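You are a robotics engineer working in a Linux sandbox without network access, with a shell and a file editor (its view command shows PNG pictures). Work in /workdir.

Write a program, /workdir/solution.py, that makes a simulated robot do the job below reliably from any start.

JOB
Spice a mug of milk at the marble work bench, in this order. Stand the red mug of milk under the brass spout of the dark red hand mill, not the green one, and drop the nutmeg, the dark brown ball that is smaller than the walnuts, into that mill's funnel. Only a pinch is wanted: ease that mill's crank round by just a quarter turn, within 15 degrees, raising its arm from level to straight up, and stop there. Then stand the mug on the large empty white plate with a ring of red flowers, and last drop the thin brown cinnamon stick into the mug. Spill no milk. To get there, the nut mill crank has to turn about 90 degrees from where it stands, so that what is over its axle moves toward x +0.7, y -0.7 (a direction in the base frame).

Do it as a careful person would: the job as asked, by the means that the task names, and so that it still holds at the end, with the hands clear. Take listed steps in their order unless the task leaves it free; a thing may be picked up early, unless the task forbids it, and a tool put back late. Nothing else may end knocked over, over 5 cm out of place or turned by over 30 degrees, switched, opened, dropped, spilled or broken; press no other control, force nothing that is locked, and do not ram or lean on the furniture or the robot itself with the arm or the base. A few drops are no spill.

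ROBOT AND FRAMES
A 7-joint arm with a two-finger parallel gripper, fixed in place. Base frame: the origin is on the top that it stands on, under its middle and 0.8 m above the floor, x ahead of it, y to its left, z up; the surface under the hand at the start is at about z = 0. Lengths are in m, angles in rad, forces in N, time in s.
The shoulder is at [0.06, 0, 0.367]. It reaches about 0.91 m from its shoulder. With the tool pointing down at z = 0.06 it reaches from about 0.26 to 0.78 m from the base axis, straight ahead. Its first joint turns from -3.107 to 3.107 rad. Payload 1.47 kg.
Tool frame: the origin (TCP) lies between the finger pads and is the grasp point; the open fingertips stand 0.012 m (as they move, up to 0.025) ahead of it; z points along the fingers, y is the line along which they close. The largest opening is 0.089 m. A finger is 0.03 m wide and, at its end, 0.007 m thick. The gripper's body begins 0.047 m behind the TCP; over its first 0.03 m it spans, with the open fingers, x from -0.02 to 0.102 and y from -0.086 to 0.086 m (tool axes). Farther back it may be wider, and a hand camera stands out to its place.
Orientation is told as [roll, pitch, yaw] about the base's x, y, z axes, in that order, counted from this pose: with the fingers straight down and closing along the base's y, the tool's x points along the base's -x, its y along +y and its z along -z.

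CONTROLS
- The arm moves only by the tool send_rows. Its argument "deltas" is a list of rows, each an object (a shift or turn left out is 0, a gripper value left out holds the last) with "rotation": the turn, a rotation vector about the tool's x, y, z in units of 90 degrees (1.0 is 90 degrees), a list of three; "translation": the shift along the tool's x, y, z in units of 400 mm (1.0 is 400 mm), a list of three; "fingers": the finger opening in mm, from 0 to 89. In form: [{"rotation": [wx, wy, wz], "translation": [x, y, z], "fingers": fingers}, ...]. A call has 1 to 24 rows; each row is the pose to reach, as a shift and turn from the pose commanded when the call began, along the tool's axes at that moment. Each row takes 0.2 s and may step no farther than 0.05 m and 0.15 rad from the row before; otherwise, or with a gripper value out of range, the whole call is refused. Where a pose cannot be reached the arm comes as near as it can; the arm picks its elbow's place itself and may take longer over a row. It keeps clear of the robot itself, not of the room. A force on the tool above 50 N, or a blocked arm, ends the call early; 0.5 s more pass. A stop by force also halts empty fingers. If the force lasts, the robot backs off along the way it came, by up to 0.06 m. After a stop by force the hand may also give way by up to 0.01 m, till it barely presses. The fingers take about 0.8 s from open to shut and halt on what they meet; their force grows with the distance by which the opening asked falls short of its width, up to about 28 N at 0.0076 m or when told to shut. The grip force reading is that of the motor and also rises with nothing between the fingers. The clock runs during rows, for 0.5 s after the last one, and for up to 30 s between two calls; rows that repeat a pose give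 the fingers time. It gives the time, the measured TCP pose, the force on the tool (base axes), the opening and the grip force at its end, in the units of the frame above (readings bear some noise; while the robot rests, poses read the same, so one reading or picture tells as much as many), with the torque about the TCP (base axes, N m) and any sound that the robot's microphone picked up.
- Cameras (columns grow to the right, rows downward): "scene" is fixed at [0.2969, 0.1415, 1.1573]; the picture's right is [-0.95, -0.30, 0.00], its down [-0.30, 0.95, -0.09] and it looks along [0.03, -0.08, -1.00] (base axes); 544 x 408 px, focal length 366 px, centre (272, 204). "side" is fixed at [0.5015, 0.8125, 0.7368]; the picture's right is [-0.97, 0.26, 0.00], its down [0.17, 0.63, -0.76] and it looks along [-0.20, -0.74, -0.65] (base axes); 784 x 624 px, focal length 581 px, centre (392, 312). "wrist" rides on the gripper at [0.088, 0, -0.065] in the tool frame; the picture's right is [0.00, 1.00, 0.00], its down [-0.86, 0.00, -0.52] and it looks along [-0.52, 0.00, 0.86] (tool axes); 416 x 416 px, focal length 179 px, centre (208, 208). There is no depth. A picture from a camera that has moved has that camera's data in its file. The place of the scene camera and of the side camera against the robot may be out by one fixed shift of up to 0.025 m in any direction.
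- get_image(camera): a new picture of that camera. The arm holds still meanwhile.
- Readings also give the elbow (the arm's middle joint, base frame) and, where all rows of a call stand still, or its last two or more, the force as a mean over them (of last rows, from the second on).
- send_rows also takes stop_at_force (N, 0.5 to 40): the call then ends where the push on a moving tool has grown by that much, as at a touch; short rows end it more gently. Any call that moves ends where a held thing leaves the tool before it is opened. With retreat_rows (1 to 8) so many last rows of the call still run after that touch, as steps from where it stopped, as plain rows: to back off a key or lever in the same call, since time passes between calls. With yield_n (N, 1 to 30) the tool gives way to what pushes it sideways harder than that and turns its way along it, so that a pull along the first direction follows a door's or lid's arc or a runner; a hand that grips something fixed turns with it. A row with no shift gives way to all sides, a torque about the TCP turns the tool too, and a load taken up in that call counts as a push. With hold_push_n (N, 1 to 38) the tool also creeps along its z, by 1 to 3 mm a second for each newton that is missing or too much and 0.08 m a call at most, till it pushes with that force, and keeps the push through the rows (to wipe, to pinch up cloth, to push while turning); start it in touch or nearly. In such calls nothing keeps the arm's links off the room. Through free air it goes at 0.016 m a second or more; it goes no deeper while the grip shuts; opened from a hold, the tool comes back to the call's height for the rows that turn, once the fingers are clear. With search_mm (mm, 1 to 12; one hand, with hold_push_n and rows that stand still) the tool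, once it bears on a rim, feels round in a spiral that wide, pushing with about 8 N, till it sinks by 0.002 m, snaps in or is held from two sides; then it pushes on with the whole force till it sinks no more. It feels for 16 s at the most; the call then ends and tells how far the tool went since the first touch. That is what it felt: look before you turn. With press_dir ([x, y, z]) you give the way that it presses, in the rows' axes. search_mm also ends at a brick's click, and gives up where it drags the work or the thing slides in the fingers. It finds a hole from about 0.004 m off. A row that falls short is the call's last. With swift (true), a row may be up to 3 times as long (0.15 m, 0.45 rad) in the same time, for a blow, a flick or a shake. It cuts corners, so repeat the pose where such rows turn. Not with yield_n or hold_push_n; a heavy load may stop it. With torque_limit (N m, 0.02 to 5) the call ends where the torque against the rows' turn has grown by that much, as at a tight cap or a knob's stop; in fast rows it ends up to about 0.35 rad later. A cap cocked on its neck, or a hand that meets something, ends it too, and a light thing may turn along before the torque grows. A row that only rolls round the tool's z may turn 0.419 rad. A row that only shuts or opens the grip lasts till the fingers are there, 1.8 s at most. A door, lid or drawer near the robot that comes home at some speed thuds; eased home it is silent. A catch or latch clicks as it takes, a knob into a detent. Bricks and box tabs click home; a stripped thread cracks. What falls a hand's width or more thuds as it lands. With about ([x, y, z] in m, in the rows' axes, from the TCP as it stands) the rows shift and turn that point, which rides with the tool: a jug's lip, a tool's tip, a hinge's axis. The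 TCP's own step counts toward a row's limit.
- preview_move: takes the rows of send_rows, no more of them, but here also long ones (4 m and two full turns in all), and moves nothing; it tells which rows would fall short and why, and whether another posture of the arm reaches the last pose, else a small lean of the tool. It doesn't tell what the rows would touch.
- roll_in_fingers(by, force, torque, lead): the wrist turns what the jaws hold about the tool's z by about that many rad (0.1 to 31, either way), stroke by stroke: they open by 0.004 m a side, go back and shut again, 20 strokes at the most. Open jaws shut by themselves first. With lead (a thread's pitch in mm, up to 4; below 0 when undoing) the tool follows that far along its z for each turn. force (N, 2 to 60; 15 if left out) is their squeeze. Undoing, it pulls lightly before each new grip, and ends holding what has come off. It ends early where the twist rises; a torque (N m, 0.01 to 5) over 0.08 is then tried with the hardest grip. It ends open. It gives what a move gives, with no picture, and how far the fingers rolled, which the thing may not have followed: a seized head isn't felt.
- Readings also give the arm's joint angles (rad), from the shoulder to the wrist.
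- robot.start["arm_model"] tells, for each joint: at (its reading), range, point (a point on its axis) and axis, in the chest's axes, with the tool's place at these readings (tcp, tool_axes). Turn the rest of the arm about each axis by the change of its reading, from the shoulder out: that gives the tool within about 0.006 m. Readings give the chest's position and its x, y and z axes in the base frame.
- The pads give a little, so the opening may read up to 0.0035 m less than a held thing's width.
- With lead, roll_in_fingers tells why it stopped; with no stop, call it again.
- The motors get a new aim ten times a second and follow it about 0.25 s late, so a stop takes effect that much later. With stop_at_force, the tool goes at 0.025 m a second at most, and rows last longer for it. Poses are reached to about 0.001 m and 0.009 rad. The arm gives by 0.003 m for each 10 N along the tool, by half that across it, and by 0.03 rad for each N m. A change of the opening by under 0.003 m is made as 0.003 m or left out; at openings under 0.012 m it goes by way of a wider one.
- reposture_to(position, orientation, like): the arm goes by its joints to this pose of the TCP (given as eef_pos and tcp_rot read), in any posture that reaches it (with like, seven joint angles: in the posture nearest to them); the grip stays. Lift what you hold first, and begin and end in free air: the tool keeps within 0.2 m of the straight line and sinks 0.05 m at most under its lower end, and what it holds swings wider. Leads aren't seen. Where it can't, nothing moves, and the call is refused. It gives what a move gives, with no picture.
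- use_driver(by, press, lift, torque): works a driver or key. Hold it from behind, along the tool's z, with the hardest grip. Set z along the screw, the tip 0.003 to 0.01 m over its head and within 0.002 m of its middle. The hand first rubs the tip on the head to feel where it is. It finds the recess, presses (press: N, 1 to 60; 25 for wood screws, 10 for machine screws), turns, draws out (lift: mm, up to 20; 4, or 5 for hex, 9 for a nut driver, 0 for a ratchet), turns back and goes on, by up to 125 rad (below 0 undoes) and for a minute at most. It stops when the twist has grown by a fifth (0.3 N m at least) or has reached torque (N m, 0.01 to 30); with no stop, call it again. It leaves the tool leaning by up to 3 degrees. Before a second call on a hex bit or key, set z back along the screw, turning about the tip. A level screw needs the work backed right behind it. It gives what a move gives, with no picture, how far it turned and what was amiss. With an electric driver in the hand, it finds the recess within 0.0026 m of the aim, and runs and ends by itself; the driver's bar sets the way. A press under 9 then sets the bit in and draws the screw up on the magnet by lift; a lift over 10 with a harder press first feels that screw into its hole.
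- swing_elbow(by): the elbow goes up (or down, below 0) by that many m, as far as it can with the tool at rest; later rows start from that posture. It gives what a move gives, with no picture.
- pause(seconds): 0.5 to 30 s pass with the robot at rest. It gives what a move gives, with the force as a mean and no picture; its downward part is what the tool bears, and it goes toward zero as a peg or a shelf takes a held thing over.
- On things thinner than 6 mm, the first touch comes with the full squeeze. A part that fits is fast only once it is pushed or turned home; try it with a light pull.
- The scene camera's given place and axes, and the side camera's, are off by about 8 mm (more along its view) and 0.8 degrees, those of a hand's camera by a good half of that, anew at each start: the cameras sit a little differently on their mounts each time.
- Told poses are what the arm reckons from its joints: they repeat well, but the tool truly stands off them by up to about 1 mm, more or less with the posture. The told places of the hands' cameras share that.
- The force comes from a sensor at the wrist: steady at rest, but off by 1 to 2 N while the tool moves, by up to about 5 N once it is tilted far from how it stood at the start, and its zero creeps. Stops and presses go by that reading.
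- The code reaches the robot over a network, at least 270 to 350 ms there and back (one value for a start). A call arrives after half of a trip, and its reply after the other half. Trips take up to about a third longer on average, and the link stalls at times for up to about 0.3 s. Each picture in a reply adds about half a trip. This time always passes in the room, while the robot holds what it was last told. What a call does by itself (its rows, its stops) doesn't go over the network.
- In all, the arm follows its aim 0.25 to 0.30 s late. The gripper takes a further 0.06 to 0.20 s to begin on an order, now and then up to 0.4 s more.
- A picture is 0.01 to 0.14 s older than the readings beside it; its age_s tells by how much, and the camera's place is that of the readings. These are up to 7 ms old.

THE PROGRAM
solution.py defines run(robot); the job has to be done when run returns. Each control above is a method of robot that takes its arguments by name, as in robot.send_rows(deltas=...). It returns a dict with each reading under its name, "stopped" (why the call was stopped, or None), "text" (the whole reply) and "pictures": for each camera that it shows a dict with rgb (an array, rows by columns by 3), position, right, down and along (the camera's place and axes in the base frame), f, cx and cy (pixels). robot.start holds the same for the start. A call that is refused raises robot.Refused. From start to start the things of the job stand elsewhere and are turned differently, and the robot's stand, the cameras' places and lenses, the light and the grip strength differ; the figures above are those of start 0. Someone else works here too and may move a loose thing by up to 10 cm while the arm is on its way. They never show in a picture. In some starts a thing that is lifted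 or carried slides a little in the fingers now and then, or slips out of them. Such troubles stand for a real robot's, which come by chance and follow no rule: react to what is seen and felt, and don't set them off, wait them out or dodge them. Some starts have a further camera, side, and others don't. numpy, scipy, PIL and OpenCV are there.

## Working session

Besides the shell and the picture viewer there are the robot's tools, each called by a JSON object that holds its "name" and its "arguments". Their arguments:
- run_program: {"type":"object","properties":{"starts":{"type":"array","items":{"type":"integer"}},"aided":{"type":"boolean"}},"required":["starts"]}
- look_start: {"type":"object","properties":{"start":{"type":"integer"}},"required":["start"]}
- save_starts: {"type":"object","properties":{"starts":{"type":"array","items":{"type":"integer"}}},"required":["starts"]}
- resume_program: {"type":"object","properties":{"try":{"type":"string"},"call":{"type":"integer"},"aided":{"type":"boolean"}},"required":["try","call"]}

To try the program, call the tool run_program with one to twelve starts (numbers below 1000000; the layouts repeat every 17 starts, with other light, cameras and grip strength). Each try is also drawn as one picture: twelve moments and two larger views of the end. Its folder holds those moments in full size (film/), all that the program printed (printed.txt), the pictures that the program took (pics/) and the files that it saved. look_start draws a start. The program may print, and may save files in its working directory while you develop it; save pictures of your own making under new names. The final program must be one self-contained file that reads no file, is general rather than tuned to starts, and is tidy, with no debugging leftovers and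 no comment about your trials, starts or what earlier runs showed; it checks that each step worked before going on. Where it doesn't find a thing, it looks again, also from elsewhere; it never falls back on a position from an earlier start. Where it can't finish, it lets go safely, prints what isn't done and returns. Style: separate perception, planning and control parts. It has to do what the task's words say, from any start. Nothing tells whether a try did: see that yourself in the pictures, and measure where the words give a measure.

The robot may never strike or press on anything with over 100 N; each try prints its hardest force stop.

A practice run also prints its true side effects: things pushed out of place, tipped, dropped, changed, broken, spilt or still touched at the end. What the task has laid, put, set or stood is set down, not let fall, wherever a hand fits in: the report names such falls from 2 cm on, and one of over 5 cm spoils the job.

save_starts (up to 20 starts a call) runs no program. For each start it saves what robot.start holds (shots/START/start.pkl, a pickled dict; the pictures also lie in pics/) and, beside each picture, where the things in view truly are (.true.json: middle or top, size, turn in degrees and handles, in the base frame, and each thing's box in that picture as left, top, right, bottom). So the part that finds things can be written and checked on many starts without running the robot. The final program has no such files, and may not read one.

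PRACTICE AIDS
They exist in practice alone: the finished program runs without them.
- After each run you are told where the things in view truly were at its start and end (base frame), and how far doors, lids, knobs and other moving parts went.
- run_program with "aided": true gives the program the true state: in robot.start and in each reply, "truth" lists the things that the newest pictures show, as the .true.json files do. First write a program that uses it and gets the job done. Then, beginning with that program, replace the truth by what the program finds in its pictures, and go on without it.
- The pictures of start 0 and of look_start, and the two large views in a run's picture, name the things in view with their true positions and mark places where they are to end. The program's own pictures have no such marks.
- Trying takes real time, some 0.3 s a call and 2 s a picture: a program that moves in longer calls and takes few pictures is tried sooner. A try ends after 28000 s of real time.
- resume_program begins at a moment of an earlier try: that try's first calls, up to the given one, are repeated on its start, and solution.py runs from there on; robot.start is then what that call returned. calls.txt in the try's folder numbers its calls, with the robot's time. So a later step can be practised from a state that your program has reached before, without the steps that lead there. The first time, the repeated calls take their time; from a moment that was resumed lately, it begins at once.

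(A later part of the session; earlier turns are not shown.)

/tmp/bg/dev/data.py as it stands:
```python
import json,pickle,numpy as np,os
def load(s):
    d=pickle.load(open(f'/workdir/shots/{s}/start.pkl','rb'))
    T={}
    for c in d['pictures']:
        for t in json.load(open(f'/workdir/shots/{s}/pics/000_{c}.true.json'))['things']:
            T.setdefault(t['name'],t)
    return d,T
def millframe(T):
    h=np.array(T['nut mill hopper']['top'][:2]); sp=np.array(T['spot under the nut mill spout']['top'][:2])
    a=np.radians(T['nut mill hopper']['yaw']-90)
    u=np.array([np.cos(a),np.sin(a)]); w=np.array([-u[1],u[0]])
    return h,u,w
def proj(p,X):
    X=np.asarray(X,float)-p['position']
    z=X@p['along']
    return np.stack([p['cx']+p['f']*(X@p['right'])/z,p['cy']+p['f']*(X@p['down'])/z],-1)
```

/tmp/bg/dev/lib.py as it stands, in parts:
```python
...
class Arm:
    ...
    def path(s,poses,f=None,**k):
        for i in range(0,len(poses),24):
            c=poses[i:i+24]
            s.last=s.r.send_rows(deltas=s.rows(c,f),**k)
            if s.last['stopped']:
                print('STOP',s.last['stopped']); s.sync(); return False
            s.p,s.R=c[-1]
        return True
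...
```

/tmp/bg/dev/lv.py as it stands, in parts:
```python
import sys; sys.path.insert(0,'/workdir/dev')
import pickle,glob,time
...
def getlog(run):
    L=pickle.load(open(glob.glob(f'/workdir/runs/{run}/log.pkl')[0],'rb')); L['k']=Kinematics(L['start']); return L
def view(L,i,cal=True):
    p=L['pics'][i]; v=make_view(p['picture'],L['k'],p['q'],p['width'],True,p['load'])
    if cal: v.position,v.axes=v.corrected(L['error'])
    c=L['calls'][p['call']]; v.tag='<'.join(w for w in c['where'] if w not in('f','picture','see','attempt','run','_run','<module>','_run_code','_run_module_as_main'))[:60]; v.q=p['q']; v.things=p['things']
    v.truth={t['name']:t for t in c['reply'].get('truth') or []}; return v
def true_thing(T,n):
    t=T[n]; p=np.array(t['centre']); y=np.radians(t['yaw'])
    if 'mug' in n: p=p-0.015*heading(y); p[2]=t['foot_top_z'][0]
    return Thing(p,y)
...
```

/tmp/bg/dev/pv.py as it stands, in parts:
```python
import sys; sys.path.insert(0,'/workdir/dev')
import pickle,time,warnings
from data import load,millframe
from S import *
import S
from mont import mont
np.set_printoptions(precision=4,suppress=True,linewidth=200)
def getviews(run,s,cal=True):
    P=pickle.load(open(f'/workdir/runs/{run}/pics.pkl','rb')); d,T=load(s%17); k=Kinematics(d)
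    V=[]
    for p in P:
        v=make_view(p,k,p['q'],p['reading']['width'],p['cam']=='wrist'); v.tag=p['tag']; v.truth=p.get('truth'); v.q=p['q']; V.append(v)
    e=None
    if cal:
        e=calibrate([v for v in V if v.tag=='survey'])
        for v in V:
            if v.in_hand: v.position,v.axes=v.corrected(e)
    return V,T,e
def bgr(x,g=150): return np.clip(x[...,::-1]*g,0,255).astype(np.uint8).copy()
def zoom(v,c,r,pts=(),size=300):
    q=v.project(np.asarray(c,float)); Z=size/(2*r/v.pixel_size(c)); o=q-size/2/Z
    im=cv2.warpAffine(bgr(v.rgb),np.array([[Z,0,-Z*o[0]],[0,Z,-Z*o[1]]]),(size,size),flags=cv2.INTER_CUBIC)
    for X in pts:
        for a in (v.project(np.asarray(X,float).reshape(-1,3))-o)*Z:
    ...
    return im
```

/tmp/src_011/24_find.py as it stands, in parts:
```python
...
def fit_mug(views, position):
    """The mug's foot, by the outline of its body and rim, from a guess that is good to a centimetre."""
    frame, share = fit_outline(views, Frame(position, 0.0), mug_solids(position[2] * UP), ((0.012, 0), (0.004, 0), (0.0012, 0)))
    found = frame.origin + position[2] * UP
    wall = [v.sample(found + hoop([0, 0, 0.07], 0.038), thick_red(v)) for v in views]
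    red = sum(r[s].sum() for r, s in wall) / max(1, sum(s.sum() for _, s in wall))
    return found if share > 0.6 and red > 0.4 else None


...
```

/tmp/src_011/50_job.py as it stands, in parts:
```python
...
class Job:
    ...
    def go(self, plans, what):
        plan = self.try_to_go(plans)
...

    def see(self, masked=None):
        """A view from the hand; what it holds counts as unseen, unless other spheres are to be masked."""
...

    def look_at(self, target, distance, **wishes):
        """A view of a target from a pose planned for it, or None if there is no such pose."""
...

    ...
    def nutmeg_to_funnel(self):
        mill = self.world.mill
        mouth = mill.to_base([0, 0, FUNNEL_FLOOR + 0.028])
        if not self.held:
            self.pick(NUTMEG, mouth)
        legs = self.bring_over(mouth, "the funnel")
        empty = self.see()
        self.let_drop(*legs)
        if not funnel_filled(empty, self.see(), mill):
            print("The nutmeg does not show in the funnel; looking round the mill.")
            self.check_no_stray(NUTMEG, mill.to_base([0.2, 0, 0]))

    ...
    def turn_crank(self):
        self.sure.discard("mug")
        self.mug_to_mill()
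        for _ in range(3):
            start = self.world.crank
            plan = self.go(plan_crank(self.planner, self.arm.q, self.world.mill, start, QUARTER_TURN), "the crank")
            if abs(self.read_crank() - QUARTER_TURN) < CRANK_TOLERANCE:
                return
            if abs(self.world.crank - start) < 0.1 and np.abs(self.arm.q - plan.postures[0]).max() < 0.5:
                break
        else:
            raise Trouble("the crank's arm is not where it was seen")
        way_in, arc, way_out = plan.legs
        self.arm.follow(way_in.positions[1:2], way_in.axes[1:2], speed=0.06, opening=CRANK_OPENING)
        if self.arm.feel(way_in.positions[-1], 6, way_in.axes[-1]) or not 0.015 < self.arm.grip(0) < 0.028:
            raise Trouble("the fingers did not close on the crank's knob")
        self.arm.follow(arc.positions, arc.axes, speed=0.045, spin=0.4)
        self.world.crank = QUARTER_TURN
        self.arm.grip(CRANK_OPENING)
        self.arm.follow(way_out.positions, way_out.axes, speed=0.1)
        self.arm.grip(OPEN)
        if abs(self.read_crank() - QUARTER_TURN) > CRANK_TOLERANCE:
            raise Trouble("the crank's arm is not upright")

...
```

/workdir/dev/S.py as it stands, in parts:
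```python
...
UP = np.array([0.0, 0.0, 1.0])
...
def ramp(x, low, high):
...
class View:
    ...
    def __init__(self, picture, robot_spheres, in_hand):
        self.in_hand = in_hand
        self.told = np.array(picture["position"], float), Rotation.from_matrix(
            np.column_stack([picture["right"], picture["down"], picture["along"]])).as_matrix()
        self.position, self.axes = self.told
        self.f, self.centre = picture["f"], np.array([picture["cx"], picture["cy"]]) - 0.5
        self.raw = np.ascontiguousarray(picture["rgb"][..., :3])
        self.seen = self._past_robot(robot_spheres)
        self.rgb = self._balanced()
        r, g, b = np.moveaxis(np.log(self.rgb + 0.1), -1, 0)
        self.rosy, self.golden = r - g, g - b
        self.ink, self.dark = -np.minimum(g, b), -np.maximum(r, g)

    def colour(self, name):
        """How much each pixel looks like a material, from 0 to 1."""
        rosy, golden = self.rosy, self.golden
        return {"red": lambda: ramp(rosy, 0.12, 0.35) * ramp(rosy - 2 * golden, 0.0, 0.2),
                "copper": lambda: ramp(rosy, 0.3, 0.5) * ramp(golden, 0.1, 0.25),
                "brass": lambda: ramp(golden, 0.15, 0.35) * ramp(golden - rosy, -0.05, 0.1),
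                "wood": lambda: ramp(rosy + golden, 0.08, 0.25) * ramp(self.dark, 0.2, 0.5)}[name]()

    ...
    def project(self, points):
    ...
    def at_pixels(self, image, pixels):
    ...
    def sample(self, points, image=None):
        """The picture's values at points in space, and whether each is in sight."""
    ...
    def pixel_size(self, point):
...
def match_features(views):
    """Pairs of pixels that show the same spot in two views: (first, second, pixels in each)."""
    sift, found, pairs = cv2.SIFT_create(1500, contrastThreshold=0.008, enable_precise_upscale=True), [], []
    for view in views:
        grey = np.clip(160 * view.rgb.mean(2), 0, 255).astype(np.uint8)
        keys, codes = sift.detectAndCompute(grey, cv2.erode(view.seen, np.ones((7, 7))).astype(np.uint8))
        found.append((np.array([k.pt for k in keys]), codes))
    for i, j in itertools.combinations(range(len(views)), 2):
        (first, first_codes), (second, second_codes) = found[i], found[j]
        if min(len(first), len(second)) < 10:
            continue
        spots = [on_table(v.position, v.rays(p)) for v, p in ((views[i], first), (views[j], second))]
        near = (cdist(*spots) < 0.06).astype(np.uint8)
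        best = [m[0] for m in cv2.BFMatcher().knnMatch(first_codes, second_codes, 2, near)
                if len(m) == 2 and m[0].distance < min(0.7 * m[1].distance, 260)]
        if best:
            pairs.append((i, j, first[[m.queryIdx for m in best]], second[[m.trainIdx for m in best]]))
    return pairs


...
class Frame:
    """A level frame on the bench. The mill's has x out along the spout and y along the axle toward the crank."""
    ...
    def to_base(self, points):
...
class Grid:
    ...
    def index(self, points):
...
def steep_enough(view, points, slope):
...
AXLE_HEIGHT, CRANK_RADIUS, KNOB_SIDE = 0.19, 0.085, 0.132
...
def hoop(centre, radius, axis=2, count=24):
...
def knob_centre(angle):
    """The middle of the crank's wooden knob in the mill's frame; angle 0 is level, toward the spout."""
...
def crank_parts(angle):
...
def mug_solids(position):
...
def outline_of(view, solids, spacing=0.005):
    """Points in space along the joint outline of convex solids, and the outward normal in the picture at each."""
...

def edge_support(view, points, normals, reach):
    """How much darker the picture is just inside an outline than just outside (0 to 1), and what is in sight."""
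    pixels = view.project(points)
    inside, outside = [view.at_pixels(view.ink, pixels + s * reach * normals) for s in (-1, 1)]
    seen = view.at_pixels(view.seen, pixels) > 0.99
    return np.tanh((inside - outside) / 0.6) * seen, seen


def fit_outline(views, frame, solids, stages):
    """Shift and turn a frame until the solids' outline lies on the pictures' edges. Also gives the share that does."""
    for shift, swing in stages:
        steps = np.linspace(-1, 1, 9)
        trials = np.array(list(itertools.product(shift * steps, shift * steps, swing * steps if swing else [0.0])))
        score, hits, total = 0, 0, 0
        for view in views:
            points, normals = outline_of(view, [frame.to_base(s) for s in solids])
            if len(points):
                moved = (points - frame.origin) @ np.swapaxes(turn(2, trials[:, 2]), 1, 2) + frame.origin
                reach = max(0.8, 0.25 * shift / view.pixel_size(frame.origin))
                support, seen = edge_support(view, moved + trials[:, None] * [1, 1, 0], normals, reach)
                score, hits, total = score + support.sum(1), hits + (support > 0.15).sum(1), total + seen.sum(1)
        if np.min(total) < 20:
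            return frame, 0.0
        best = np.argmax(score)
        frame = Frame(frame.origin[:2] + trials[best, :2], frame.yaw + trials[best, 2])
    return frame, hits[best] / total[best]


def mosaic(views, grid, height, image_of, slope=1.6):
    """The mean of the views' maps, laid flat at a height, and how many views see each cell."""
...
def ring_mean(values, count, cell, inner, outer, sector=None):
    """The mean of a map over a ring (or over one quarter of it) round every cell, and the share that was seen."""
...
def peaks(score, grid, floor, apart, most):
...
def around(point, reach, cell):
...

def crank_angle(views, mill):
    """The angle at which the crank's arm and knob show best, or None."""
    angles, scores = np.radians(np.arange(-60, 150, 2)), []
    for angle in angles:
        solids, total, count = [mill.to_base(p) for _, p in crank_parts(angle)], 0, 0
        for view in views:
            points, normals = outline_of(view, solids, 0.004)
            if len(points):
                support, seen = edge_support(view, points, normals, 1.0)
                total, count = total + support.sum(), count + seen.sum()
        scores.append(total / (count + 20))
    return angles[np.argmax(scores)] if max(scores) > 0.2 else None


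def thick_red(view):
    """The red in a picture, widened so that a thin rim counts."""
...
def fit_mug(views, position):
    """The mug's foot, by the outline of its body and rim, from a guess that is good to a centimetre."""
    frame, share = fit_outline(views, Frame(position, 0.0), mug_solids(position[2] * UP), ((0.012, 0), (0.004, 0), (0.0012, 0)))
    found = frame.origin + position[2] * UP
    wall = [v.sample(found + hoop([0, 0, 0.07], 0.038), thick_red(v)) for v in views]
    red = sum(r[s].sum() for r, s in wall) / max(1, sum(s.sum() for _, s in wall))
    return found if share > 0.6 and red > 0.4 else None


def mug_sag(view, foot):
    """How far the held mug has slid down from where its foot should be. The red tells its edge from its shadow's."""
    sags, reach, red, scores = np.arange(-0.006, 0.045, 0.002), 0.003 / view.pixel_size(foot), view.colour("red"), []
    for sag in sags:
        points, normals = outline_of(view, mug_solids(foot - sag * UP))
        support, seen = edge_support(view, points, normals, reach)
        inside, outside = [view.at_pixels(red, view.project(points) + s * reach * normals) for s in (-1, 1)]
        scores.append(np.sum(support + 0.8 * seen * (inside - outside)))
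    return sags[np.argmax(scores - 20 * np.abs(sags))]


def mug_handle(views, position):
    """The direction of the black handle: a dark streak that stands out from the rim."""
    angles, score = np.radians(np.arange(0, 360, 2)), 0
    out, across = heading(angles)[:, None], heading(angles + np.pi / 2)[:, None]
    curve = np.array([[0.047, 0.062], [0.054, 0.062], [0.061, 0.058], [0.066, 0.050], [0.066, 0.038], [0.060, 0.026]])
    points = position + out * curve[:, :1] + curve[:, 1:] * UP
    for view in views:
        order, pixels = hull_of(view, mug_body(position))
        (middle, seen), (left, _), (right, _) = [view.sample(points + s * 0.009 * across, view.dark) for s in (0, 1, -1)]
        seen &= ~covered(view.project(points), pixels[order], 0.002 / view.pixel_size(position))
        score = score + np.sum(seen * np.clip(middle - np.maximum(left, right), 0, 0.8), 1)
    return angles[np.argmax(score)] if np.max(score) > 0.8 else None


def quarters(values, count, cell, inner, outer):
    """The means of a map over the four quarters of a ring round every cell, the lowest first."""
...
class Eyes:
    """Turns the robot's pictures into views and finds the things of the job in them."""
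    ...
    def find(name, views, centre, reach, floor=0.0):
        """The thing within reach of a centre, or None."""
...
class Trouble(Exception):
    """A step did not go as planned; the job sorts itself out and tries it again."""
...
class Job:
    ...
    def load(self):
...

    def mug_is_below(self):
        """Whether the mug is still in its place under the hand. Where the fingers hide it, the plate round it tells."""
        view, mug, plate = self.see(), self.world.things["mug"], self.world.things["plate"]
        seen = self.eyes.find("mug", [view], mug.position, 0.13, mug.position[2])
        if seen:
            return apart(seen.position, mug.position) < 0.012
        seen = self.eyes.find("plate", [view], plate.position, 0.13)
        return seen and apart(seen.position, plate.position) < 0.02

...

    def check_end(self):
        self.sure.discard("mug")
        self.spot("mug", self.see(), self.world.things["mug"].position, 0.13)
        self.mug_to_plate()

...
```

View /workdir/v/m.png

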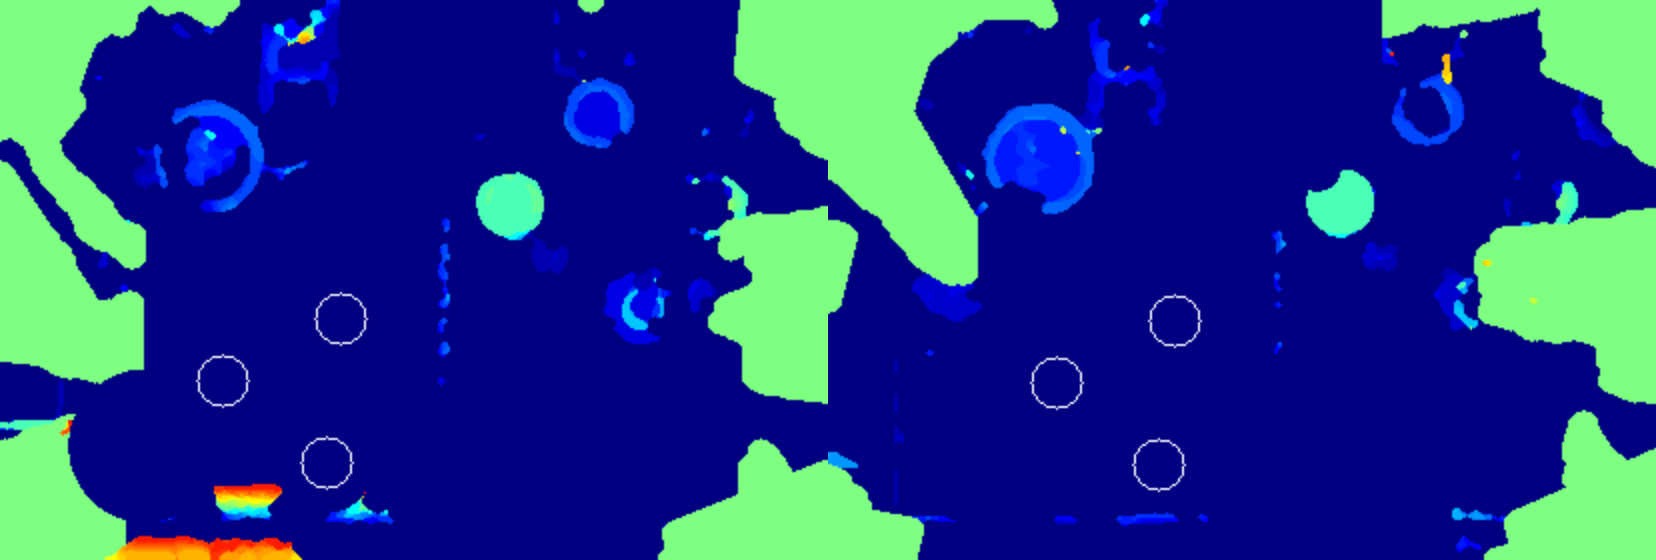

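```bash
cd /workdir; export OMP_NUM_THREADS=1 OPENBLAS_NUM_THREADS=1; cat > /tmp/collect.py <<'E'
import sys,os; sys.path.insert(0,'/workdir/dev')
from lv import *
C=[];M=[]
for f in sorted(glob.glob('/workdir/runs/0*/log.pkl')):
    run=f.split('/')[-2]
    if run[:3] not in('006','008','009','011'): continue
    try: L=getlog(run)
    except Exception as e: print(run,e); continue
    if not L.get('mill'): continue
    mill=Frame(L['mill'][0][:2],L['mill'][1])
    turned=[j for j,c in enumerate(L['calls']) if 'turn_crank' in c['where'] and 'feel' in c['where']]
    n=0
    for i,p in enumerate(L['pics']):
        w=L['calls'][p['call']]['where']
        if 'read_crank' in w:
            n+=1
            if run=='011_start40' and 30<i<58: continue
            C.append((run,i,view(L,i),mill,89 if turned and p['call']>turned[0] else 0))
        elif 'take_mug' in w and 'look_at' not in w:
            v=view(L,i); t=[true_thing(v.truth,k) for k in v.truth if 'enamel mug' in k]
            M.append((run,i,v,t[0].position if t else None))
pickle.dump((C,M),open('/tmp/cm.pkl','wb')); print(len(C),len(M))
E
python3 /tmp/collect.py; cat > /tmp/c1.py <<'E'
import sys,os; sys.path.insert(0,'/workdir/dev')
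from lv import *
C,M=pickle.load(open('/tmp/cm.pkl','rb'))
angles=np.radians(np.arange(-60,150,2)); R=[]
for run,i,v,mill,true in C:
    brass,wood=v.colour('brass'),v.colour('wood'); warm=np.clip(v.rosy+v.golden,0,0.6)
    rows=[]
    for a in angles:
        solids=[mill.to_base(p) for _,p in crank_parts(a)]
        pts,nrm=outline_of(v,solids,0.004)
        if not len(pts): rows.append([0]*4); continue
        s,seen=edge_support(v,pts,nrm,1.0)
        px=v.project(pts); i_,o_=[v.at_pixels(warm,px+k*1.5*nrm) for k in(-1,1)]
        k=knob_centre(a)
        (b,bs),(wd,ws)=v.sample(mill.to_base(np.linspace([0,0.089,AXLE_HEIGHT],[k[0],0.089,k[2]],12)[3:]),brass),v.sample(mill.to_base(k+np.outer(np.linspace(-0.028,0.028,9),[0,1,0])),wood)
        rows.append([s.sum()/(seen.sum()+20),(np.tanh((i_-o_)/0.15)*seen).sum()/(seen.sum()+20),(b*bs).mean(),(wd*ws).mean()])
    R.append((run,i,true,np.array(rows)))
pickle.dump(R,open('/tmp/cr.pkl','wb'))
deg=np.degrees(angles)
for name,wt in (('edge',[1,0,0,0]),('warm',[0,1,0,0]),('edge+warm',[1,1,0,0]),('all',[1,1,.3,.3]),('e+col',[1,0,.3,.3])):
    out=[]
    for run,i,true,r in R:
        s=r@wt; near=np.abs(deg-true)<=6; far=np.abs(deg-true)>14
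        out.append((s[near].max(),s[far].max(),deg[s.argmax()]-true,run+':'+str(i)))
    a=np.array([o[:3] for o in out])
    print(name,'true min/5%/med',np.percentile(a[:,0],[0,5,10,50]).round(2),'false max',np.sort(a[:,1])[-4:].round(2),'wrong',[(o[3],round(o[0],2),round(o[1],2),round(o[2])) for o in out if abs(o[2])>5])
E
python3 /tmp/c1.py
```

```text
75 87
edge true min/5%/med [0.07 0.08 0.16 0.26] false max [0.16 0.17 0.19 0.33] wrong [('009_start46:49', np.float64(0.07), np.float64(0.06), -8), ('009_start46:51', np.float64(0.14), np.float64(0.07), 8), ('011_start40:60', np.float64(0.29), np.float64(0.33), -50)]
warm true min/5%/med [0.18 0.22 0.26 0.46] false max [0.22 0.23 0.32 0.54] wrong [('009_start49:41', np.float64(0.27), np.float64(0.22), 10), ('011_start40:60', np.float64(0.43), np.float64(0.54), -50)]
edge+warm true min/5%/med [0.25 0.3  0.44 0.71] false max [0.35 0.37 0.5  0.87] wrong [('011_start40:60', np.float64(0.72), np.float64(0.87), -50)]
all true min/5%/med [0.57 0.72 0.82 1.16] false max [0.69 0.77 0.77 1.29] wrong [('009_start46:51', np.float64(0.85), np.float64(0.35), 8), ('009_start49:40', np.float64(0.57), np.float64(0.6), 16), ('011_start40:60', np.float64(1.15), np.float64(1.29), -48), ('011_start43:28', np.float64(1.12), np.float64(0.52), -6)]
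e+col true min/5%/med [0.46 0.5  0.57 0.73] false max [0.55 0.55 0.56 0.8 ] wrong [('008_start28:15', np.float64(0.6), np.float64(0.13), -7), ('009_start46:51', np.float64(0.56), np.float64(0.24), 8), ('009_start49:40', np.float64(0.46), np.float64(0.47), 16), ('011_start40:60', np.float64(0.73), np.float64(0.8), -60), ('011_start43:28', np.float64(0.7), np.float64(0.3), -6)]
```

```bash
cd /workdir; export OMP_NUM_THREADS=1 OPENBLAS_NUM_THREADS=1; cat > /tmp/m1.py <<'E'
import sys,os; sys.path.insert(0,'/workdir/dev')
from lv import *
C,M=pickle.load(open('/tmp/cm.pkl','rb'))
real=S.edge_support
def mk(wr,wi=1.0):
    def es(view,points,normals,reach):
        s,seen=real(view,points,normals,reach)
        if not hasattr(view,'_red'): view._red=view.colour('red')
        px=view.project(points); i,o=[view.at_pixels(view._red,px+k*max(reach,1.5)*normals) for k in(-1,1)]
        return wi*s+wr*seen*(i-o),seen
    return es
res={}
for name,f in (('ink',real),('ink+.8red',mk(0.8)),('ink+1.5red',mk(1.5))):
    S.edge_support=f; out=[]
    for run,i,v,true in M:
        position=v.things['mug'][0]
        frame, share = fit_outline([v], Frame(position, 0.0), mug_solids(position[2] * UP), ((0.012, 0), (0.004, 0), (0.0012, 0)))
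        d=frame.origin-(position if true is None else true)*[1,1,0]; al=(position-v.position)*[1,1,0]; al/=np.linalg.norm(al)
        out.append((d@al*1000,np.cross(al,d)[2]*1000,share,true is not None))
    a=np.array(out); res[name]=a
    for t in (1,0):
        b=a[a[:,3]==t]; print(name,'truth' if t else 'vs prior',len(b),'along',np.percentile(b[:,0],[0,10,50,90,100]).round(1),'side',np.percentile(b[:,1],[0,10,50,90,100]).round(1),'share',np.percentile(b[:,2],[0,10,50]).round(2))
for j,m in enumerate(M):
    if max(np.abs(r[j,:2]).max() for r in res.values())>5: print(m[0],m[1],[r[j,:3].round(1).tolist() for r in res.values()])
E
python3 /tmp/m1.py
```

```text
ink truth 25 along [-4.1 -3.2 -2.2 -0.7  0.9] side [-1.1 -0.6  0.2  1.1  1.6] share [0.8  0.83 0.87]
ink vs prior 62 along [-5.9 -4.2 -2.  11.8 13.3] side [-4.8 -1.6 -0.3  1.2  2.9] share [0.56 0.61 0.85]
ink+.8red truth 25 along [-3.7 -3.1 -2.2 -0.4  0.8] side [-0.7 -0.4  0.4  1.1  1.6] share [0.76 0.86 0.92]
ink+.8red vs prior 62 along [-5.6 -3.9 -1.7  2.6 12.7] side [-4.7 -1.3  0.   2.3  4.5] share [0.62 0.77 0.9 ]
ink+1.5red truth 25 along [-3.4 -3.2 -2.3 -0.1  0.5] side [-0.6 -0.4  0.6  1.4  1.6] share [0.84 0.86 0.92]
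ink+1.5red vs prior 62 along [-5.5 -4.  -1.5 -0.   7.2] side [-2.3 -1.3  0.2  2.1  4.5] share [0.77 0.85 0.91]
009_start37 14 [[-3.1, 2.9, 0.7], [6.8, -0.9, 0.8], [7.2, -0.7, 0.8]]
009_start41 8 [[-5.9, -0.7, 0.9], [-5.6, -0.7, 0.9], [-5.3, -1.0, 1.0]]
011_start40 65 [[12.6, -2.6, 0.6], [-0.2, 0.4, 0.8], [0.3, 0.1, 0.8]]
011_start40 72 [[11.8, -4.8, 0.6], [11.4, -4.7, 0.6], [-1.2, -1.6, 0.9]]
011_start40 74 [[12.1, -0.6, 0.6], [11.0, -0.4, 0.6], [-0.5, 2.0, 0.9]]
011_start40 76 [[11.4, -0.3, 0.6], [-0.5, 2.7, 0.8], [-0.3, 2.4, 0.8]]
011_start40 79 [[11.2, 1.9, 0.6], [2.6, 3.9, 0.8], [-1.0, 4.0, 0.9]]
011_start40 81 [[13.3, 1.9, 0.6], [-0.1, 4.5, 0.9], [-0.1, 4.5, 0.9]]
011_start40 83 [[11.4, -0.6, 0.6], [-1.1, 2.5, 0.8], [-0.6, 2.2, 0.9]]
011_start40 85 [[12.2, -0.9, 0.6], [11.8, -0.8, 0.6], [-0.0, 1.8, 0.9]]
011_start40 88 [[12.4, -1.7, 0.6], [11.5, -1.3, 0.6], [-0.3, 1.4, 0.9]]
011_start40 90 [[11.8, -0.7, 0.6], [-1.3, 2.4, 0.9], [-0.9, 2.1, 0.9]]
011_start40 92 [[11.4, 0.4, 0.6], [-0.6, 2.7, 0.9], [-0.4, 2.9, 0.9]]
011_start40 94 [[12.8, -1.1, 0.6], [12.7, -0.8, 0.6], [-0.0, 1.8, 0.9]]
011_start43 8 [[-5.3, -0.7, 0.9], [-5.3, -0.7, 0.9], [-5.3, -0.7, 1.0]]
011_start62 28 [[-5.6, 1.2, 0.8], [-5.5, 1.5, 0.8], [-5.5, 1.5, 0.8]]
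```

```bash
cd /workdir; export OMP_NUM_THREADS=1 OPENBLAS_NUM_THREADS=1; cp dev/S.py /tmp/S_old.py; python3 - <<'E'
import re
def sub(p,a,b,n=1):
    s=open(p).read(); assert s.count(a)>=1,(p,a); open(p,'w').write(s.replace(a,b) if n==0 else s.replace(a,b,n))
v='src/20_view.py'; f='src/24_find.py'
sub(v,'''        self.ink, self.dark = -np.minimum(g, b), -np.maximum(r, g)
''','''        self.ink, self.dark = -np.minimum(g, b), -np.maximum(r, g)
''')
sub(v,'''                "wood": lambda: ramp(rosy + golden, 0.08, 0.25) * ramp(self.dark, 0.2, 0.5)}[name]()''',
'''                "wood": lambda: ramp(rosy + golden, 0.08, 0.25) * ramp(self.dark, 0.2, 0.5),
                "warm": lambda: ramp(rosy + golden, 0.0, 0.3)}[name]()''')
sub(f,'''def edge_support(view, points, normals, reach):
    """How much darker the picture is just inside an outline than just outside (0 to 1), and what is in sight."""
    pixels = view.project(points)
    inside, outside = [view.at_pixels(view.ink, pixels + s * reach * normals) for s in (-1, 1)]
    seen = view.at_pixels(view.seen, pixels) > 0.99
    return np.tanh((inside - outside) / 0.6) * seen, seen


def fit_outline(views, frame, solids, stages):
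    """Shift and turn a frame until the solids' outline lies on the pictures' edges. Also gives the share that does."""
    for shift, swing in stages:''','''def edge_support(view, points, normals, reach, tint=None):
    """How much darker the picture is just inside an outline than just outside, and what is in sight.

    A step in `tint`, a map of the thing's colour, counts as well: it tells the thing's edge from a shadow's.
    """
    pixels = view.project(points)

    def step(image, reach):
        return view.at_pixels(image, pixels - reach * normals) - view.at_pixels(image, pixels + reach * normals)

    seen = view.at_pixels(view.seen, pixels) > 0.99
    return (np.tanh(step(view.ink, reach) / 0.6) + (0 if tint is None else step(tint, max(reach, 1.5)))) * seen, seen


def fit_outline(views, frame, solids, stages, material=None):
    """Shift and turn a frame until the solids' outline lies on the pictures' edges. Also gives the share that does."""
    tints = [material and 1.5 * view.colour(material) for view in views]
    for shift, swing in stages:''')
sub(f,'''        for view in views:
            points, normals = outline_of(view, [frame.to_base(s) for s in solids])''','''        for view, tint in zip(views, tints):
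            points, normals = outline_of(view, [frame.to_base(s) for s in solids])''')
sub(f,"moved + trials[:, None] * [1, 1, 0], normals, reach)","moved + trials[:, None] * [1, 1, 0], normals, reach, tint)")
sub(f,'''def crank_angle(views, mill):
    """The angle at which the crank's arm and knob show best, or None."""
    angles, scores = np.radians(np.arange(-60, 150, 2)), []
''','''def crank_angle(views, mill, expected):
    """The angle at which the crank's arm and knob show best, or None. Of two that look alike, the nearer is taken."""
    angles, scores, tints = np.radians(np.arange(-60, 150, 2)), [], [view.colour("warm") for view in views]
''')
sub(f,'''        for view in views:
            points, normals = outline_of(view, solids, 0.004)
            if len(points):
                support, seen = edge_support(view, points, normals, 1.0)''','''        for view, tint in zip(views, tints):
            points, normals = outline_of(view, solids, 0.004)
            if len(points):
                support, seen = edge_support(view, points, normals, 1.0, tint)''')
sub(f,'''        scores.append(total / (count + 20))
    return angles[np.argmax(scores)] if max(scores) > 0.2 else None''','''        scores.append(total / (count + 20) - 0.25 * np.clip(abs(angle - expected) - 0.3, 0, 0.8))
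    return angles[np.argmax(scores)] if max(scores) > 0.3 else None''')
sub(f,'''    frame, share = fit_outline(views, Frame(position, 0.0), mug_solids(position[2] * UP), ((0.012, 0), (0.004, 0), (0.0012, 0)))
''','''    stages = (0.012, 0), (0.004, 0), (0.0012, 0)
    frame, share = fit_outline(views, Frame(position, 0.0), mug_solids(position[2] * UP), stages, "red")
''')
s=open(f).read(); a=s.index('def mug_sag'); b=s.index('def mug_handle')
s=s[:a]+'''def mug_sag(view, foot):
    """How far the held mug has slid down from where its foot should be."""
    sags, reach, tint = np.arange(-0.006, 0.045, 0.002), 0.003 / view.pixel_size(foot), 0.8 * view.colour("red")
    scores = [edge_support(view, *outline_of(view, mug_solids(foot - sag * UP)), reach, tint)[0].sum() for sag in sags]
    return sags[np.argmax(scores - 20 * np.abs(sags))]


'''+s[b:]
open(f,'w').write(s)
E
python3 dev/build.py; cat > /tmp/c2.py <<'E'
import sys,os; sys.path.insert(0,'/workdir/dev'); sys.path.insert(0,'/tmp')
from lv import *
import S_old
C,M=pickle.load(open('/tmp/cm.pkl','rb'))
r=[]
for run,i,v,mill,true in C:
    a=crank_angle([v],mill,np.radians(90*(true>0))); b=crank_angle([v],mill,np.radians(90*(true==0)))
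    r.append((run[4:]+':'+str(i),None if a is None else round(np.degrees(a)-true),None if b is None else round(np.degrees(b)-true)))
print([x for x in r if x[1] is None or abs(x[1])>4]); print('wrong prior',[x for x in r if x[2] is not None and abs(x[2])>5],sum(x[2] is None for x in r))
n=0;D=[]
for f in sorted(glob.glob('/workdir/runs/0*/log.pkl')):
    run=f.split('/')[-2]
    if run[:3] not in('008','009','011') : continue
    L=getlog(run)
    for i,p in enumerate(L['pics']):
        w=L['calls'][p['call']]['where']
        if run=='011_start36' and i>40 or run=='011_start40' and 30<i<58: continue
        if ('locate' in w or 'check_end' in w or 'mug_is_below' in w) and 'mug' in p['things'] and 'pick' not in w:
            v=view(L,i); m=p['things']['mug'][0]
            a,b=[X.Eyes.find('mug',[v],m,0.15,m[2]) for X in (S_old,S)]
            t=[true_thing(v.truth,k).position for k in v.truth if 'enamel mug' in k]
            if (a is None)!=(b is None) or a and np.linalg.norm(a.position-b.position)>0.003: print(run,i,v.tag[:40],m,a and a.position,b and b.position,t)
            if t and a and b: D.append([np.linalg.norm((x.position-t[0])[:2])*1000 for x in (a,b)])
            n+=1
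print(n,np.percentile(D,[50,90,100],axis=0))
E
timeout 500 python3 /tmp/c2.py
```

```text
[('start46:49', None, None), ('start46:51', 8, None), ('start46:52', None, None), ('start49:40', None, None), ('start40:23', None, None), ('start40:25', None, None), ('start40:27', None, None), ('start40:30', None, None), ('start40:58', None, None)]
wrong prior [('start40:60', 0, -50)] 27
008_start21 40 look_at<locate<known<cinnamon_to_mug [0.505 0.533 0.006] None [0.505 0.534 0.006] [array([0.506, 0.536, 0.006])]
008_start21 48 look_at<locate<known<cinnamon_to_mug [0.505 0.534 0.006] None [0.504 0.534 0.006] [array([0.506, 0.536, 0.006])]
008_start21 100 look_at<locate<known<cinnamon_to_mug [0.505 0.536 0.006] None [0.505 0.534 0.006] [array([0.506, 0.536, 0.006])]
008_start21 101 look_at<locate<known<cinnamon_to_mug [0.505 0.536 0.006] [0.508 0.545 0.006] [0.504 0.532 0.006] [array([0.506, 0.536, 0.006])]
008_start30 41 look_at<locate<known<cinnamon_to_mug [0.492 0.472 0.006] None [0.432 0.476 0.006] [array([0.491, 0.472, 0.006])]
011_start40 66 look_at<locate<known<mug_with_handle<tak [0.572 0.08  0.   ] None [0.572 0.081 0.   ] []
011_start40 68 look_at<locate<known<mug_with_handle<tak [0.572 0.08  0.   ] None [0.572 0.083 0.   ] []
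011_start40 69 look_at<locate<known<mug_with_handle<tak [0.572 0.08  0.   ] None [0.612 0.161 0.   ] []
011_start40 70 look_at<locate<known<mug_with_handle<tak [0.572 0.08  0.   ] None [0.573 0.083 0.   ] []
011_start40 78 look_at<locate<known<mug_to_plate [0.574 0.079 0.   ] [0.576 0.079 0.   ] [0.572 0.08  0.   ] []
011_start51 20 look_at<locate<known<mug_to_mill [ 0.574 -0.152  0.   ] [ 0.572 -0.152  0.   ] [ 0.573 -0.149  0.   ] []
011_start55 60 look_at<locate<known<mug_to_plate [0.508 0.542 0.006] None [0.507 0.541 0.006] []
011_start55 62 look_at<locate<known<mug_to_plate [0.505 0.543 0.006] None [0.507 0.54  0.006] []
011_start55 65 mug_is_below<cinnamon_to_mug [0.505 0.543 0.006] None [0.509 0.542 0.006] []
011_start55 67 check_end [0.505 0.543 0.006] None [0.506 0.541 0.006] []
011_start55 68 look_at<locate<known<mug_to_plate<check_ [0.505 0.543 0.006] None [0.507 0.541 0.006] []
011_start62 25 look_at<locate<known<mug_to_mill<turn_cr [ 0.609 -0.119  0.   ] [ 0.611 -0.122  0.   ] [ 0.61  -0.119  0.   ] []
333 [[ 1.31   1.248]
 [ 3.194  3.026]
 [69.338 69.306]]
```

```bash
cd /workdir; export OMP_NUM_THREADS=1 OPENBLAS_NUM_THREADS=1; cat > /tmp/c3.py <<'E'
import sys,os; sys.path.insert(0,'/workdir/dev'); sys.path.insert(0,'/tmp')
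from lv import *
R=[]
def cands(views,grid,floor):
    red, count = mosaic(views, grid, floor + 0.07, thick_red)
    rim, beyond = quarters(red, count, grid.cell, 0.034, 0.040), quarters(red, count, grid.cell, 0.046, 0.06)
    milk = ring_mean(red, count, grid.cell, 0, 0.015)[0]
    sc=rim.mean(0) + rim[1] - beyond[:3].mean(0) - 0.4 * milk
    for n,guess in enumerate(peaks(sc, grid, 0.15, 0.015, 5)):
        if not steep_enough(views[0],guess,1.6): continue
        frame, share = fit_outline(views, Frame(guess, 0.0), mug_solids(floor * UP), ((0.012, 0), (0.004, 0), (0.0012, 0)), "red")
        found=frame.origin+floor*UP; v=views[0]
        r,s=v.sample(found + hoop([0, 0, 0.07], 0.038), thick_red(v)); red_=r[s].sum()/max(1,s.sum())
        pts,nrm=outline_of(v,mug_solids(found))
        if not len(pts): continue
        a,seen=edge_support(v,pts,nrm,0.8); b,_=edge_support(v,pts,nrm,0.8,1.5*v.colour('red'))
        yield found,[n,share,red_,(a>0.15).sum()/max(1,seen.sum()),b.sum()/max(1,seen.sum()),seen.mean(),s.mean()]
for f in sorted(glob.glob('/workdir/runs/0*/log.pkl')):
    run=f.split('/')[-2]
    if run[:3] not in('008','009','011') : continue
    L=getlog(run)
    for i,p in enumerate(L['pics']):
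        w=L['calls'][p['call']]['where']
        if run=='011_start36' and i>40 or run=='011_start40' and 30<i<58: continue
        if ('locate' in w or 'check_end' in w or 'mug_is_below' in w) and 'mug' in p['things'] and 'pick' not in w:
            v=view(L,i); m=p['things']['mug'][0]
            t=[true_thing(v.truth,k).position for k in v.truth if 'enamel mug' in k]
            for found,ft in cands([v],around(m,0.21,0.003),m[2]): R.append((run,i,np.linalg.norm((found-(t[0] if t else m))[:2]),ft))
pickle.dump(R,open('/tmp/c3.pkl','wb'))
good=np.array([r[3] for r in R if r[2]<0.008]); print(len(good),'n share red inkshare mean seen rimseen'); print(np.percentile(good,[0,1,5,20,50],axis=0))
for r in R:
    if r[2]>0.008 and r[3][1]>0.55 and r[3][2]>0.3: print(r[0],r[1],round(r[2],3),np.round(r[3],2))
E
timeout 550 python3 /tmp/c3.py
```

```text
564 n share red inkshare mean seen rimseen
[[0.    0.    0.406 0.176 0.036 0.224 0.125]
 [0.    0.    0.606 0.332 0.2   0.397 0.333]
 [0.    0.    0.725 0.455 0.56  0.614 0.5  ]
 [0.    0.753 0.847 0.64  0.935 0.706 0.667]
 [1.    0.947 0.955 0.816 1.464 1.    1.   ]]
008_start17 9 0.011 [4.   0.58 0.98 0.55 0.5  1.   1.  ]
008_start18 71 0.011 [4.   0.61 0.7  0.59 0.45 0.67 0.71]
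008_start21 53 0.017 [4.   0.67 0.8  0.42 0.47 0.61 0.62]
008_start21 61 0.017 [3.   0.67 0.77 0.43 0.47 0.59 0.67]
008_start21 67 0.017 [2.   0.74 0.79 0.43 0.52 0.59 0.62]
008_start21 79 0.009 [1.   0.71 0.64 0.56 0.52 0.62 0.71]
008_start21 79 0.018 [4.   0.64 0.76 0.38 0.47 0.59 0.62]
008_start28 55 0.063 [0.   0.58 0.52 0.58 0.42 0.68 0.54]
008_start28 57 0.022 [3.   0.69 0.91 0.63 0.77 0.48 0.54]
008_start30 28 0.044 [4.   0.59 0.42 0.54 0.31 0.76 0.79]
008_start30 31 0.069 [1.   0.65 0.55 0.63 0.42 0.7  0.54]
008_start30 32 0.01 [1.   0.94 0.69 0.65 1.36 0.45 0.42]
008_start30 32 0.075 [2.   0.58 0.35 0.55 0.34 0.74 0.79]
008_start30 39 0.039 [0.   0.56 0.47 0.56 0.55 0.67 0.62]
008_start30 41 0.059 [0.   0.67 0.61 0.64 0.38 0.54 0.58]
008_start30 41 0.049 [1.   0.58 0.55 0.56 0.64 0.51 0.58]
008_start30 41 0.049 [3.   0.58 0.55 0.56 0.64 0.51 0.58]
008_start30 41 0.059 [4.   0.67 0.61 0.64 0.38 0.54 0.58]
008_start30 60 0.026 [2.   0.56 0.57 0.48 0.59 0.51 0.54]
009_start39 14 0.018 [0.   0.99 0.99 0.79 1.62 1.   1.  ]
009_start39 14 0.018 [1.   0.99 0.99 0.79 1.62 1.   1.  ]
009_start39 14 0.018 [2.   0.99 0.99 0.79 1.62 1.   1.  ]
009_start39 14 0.018 [3.   0.99 0.99 0.79 1.62 1.   1.  ]
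009_start39 14 0.02 [4.   0.59 0.91 0.38 0.54 1.   1.  ]
011_start40 67 0.079 [1.   0.58 1.   0.48 0.96 1.   1.  ]
011_start40 67 0.079 [2.   0.58 1.   0.48 0.96 1.   1.  ]
011_start40 67 0.079 [3.   0.58 1.   0.48 0.96 1.   1.  ]
011_start40 68 0.098 [1.   0.56 0.98 0.39 0.67 0.9  0.88]
011_start40 68 0.098 [2.   0.56 0.98 0.39 0.67 0.9  0.88]
011_start40 69 0.09 [0.   0.62 0.99 0.42 0.77 0.74 0.75]
011_start40 69 0.09 [4.   0.62 0.99 0.42 0.77 0.74 0.75]
```

```bash
cd /workdir; export OMP_NUM_THREADS=1 OPENBLAS_NUM_THREADS=1; python3 - <<'E'
def sub(p,a,b):
    s=open(p).read(); assert s.count(a)==1,(p,a,s.count(a)); open(p,'w').write(s.replace(a,b))
f='src/24_find.py'; j='src/50_job.py'
sub(f,"return found if share > 0.6 and red > 0.4 else None","return found if share > 0.72 and red > 0.5 else None")
sub(j,'''        mill = self.world.mill
        for yaw in (None, mill.yaw + np.pi + 0.6, mill.yaw + np.pi - 0.4):
            view = self.see() if yaw is None else self.look_at(mill.to_base(knob_centre(np.array(0.8))), 0.27, tilts=(0.45, 0.7), yaw=yaw)
            angle = view and crank_angle([view], mill)
            if angle is not None:
                self.world.crank = angle
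                return angle
''','''        mill, views = self.world.mill, []
        middle = mill.to_base(knob_centre(np.array(0.8)))
        for yaw in (None, mill.yaw + np.pi + 0.6, mill.yaw + np.pi - 0.4):
            view = self.see() if yaw is None else self.look_at(middle, 0.27, tilts=(0.45, 0.7), yaw=yaw)
            views += filter(None, [view])
            angles = [crank_angle(some, mill, self.world.crank) for some in (views, views[-1:])]
            for angle in angles:
                if angle is not None:
                    self.world.crank = angle
                    return angle
''')
sub(j,'''            if abs(self.world.crank - start) < 0.1 and np.abs(self.arm.q - plan.postures[0]).max() < 0.5:
                break
        else:
            raise Trouble("the crank's arm is not where it was seen")
        way_in, arc, way_out = plan.legs
''','''            if abs(self.world.crank - start) < 0.16:
                break
        else:
            raise Trouble("the crank's arm is not where it was seen")
        if np.abs(self.arm.q - plan.postures[0]).max() > 0.25:
            self.go([plan], "the crank")
        way_in, arc, way_out = plan.legs
''')
E
python3 dev/build.py; cat > /tmp/c4.py <<'E'
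import sys,os; sys.path.insert(0,'/workdir/dev'); sys.path.insert(0,'/tmp')
from lv import *
import S_old
real=S.fit_outline; sh=[]
def spy(*a):
    r=real(*a); sh.append(round(float(r[1]),2)); return r
S.fit_outline=spy
for f in sorted(glob.glob('/workdir/runs/0*/log.pkl')):
    run=f.split('/')[-2]
    if run[:3] not in('008','009','011') : continue
    L=getlog(run); mill=Frame(L['mill'][0][:2],L['mill'][1])
    V=[view(L,i) for i,p in enumerate(L['pics']) if 'survey' in L['calls'][p['call']]['where']][-8:]
    sh.clear(); a,b=[X.Eyes.find('mug',V,mill.to_base([0.45,-0.05,0]),0.45) for X in (S_old,S)]
    print(run[4:],sh,None if not(a and b) else round(1000*np.linalg.norm(a.position-b.position),1),b and b.yaw is not None,end=' | ')
E
timeout 550 python3 /tmp/c4.py
```

```text
start17 [0.89] 0.7 True | start18 [0.91] 0.0 True | start20 [0.88] 0.6 True | start21 [0.22, 0.26, 0.56, 0.89] 0.1 True | start26 [0.93] 0.0 True | start27 [0.95] 0.2 True | start28 [0.86] 0.3 True | start30 [0.98] 0.4 True | start34 [0.93] 0.6 True | start35 [0.9] 0.9 True | start37 [0.89] 0.3 True | start38 [0.91] 0.3 True | start39 [0.94] 0.7 True | start41 [0.92] 0.1 True | start44 [0.93] 1.2 True | start45 [0.87] 0.4 True | start46 [0.93] 0.1 True | start47 [0.96] 0.4 True | start48 [0.89] 0.7 True | start49 [0.91] 0.5 True | start36 [0.87] 0.1 True | start40 [0.88] 0.0 True | start42 [0.91] 0.7 True | start43 [0.9] 0.1 True | start50 [0.9] 0.7 True | start51 [0.92] 0.7 True | start52 [0.85] 0.4 True | start53 [0.94] 0.1 True | start55 [0.93] 0.0 True | start62 [0.94] 0.1 True | 
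```

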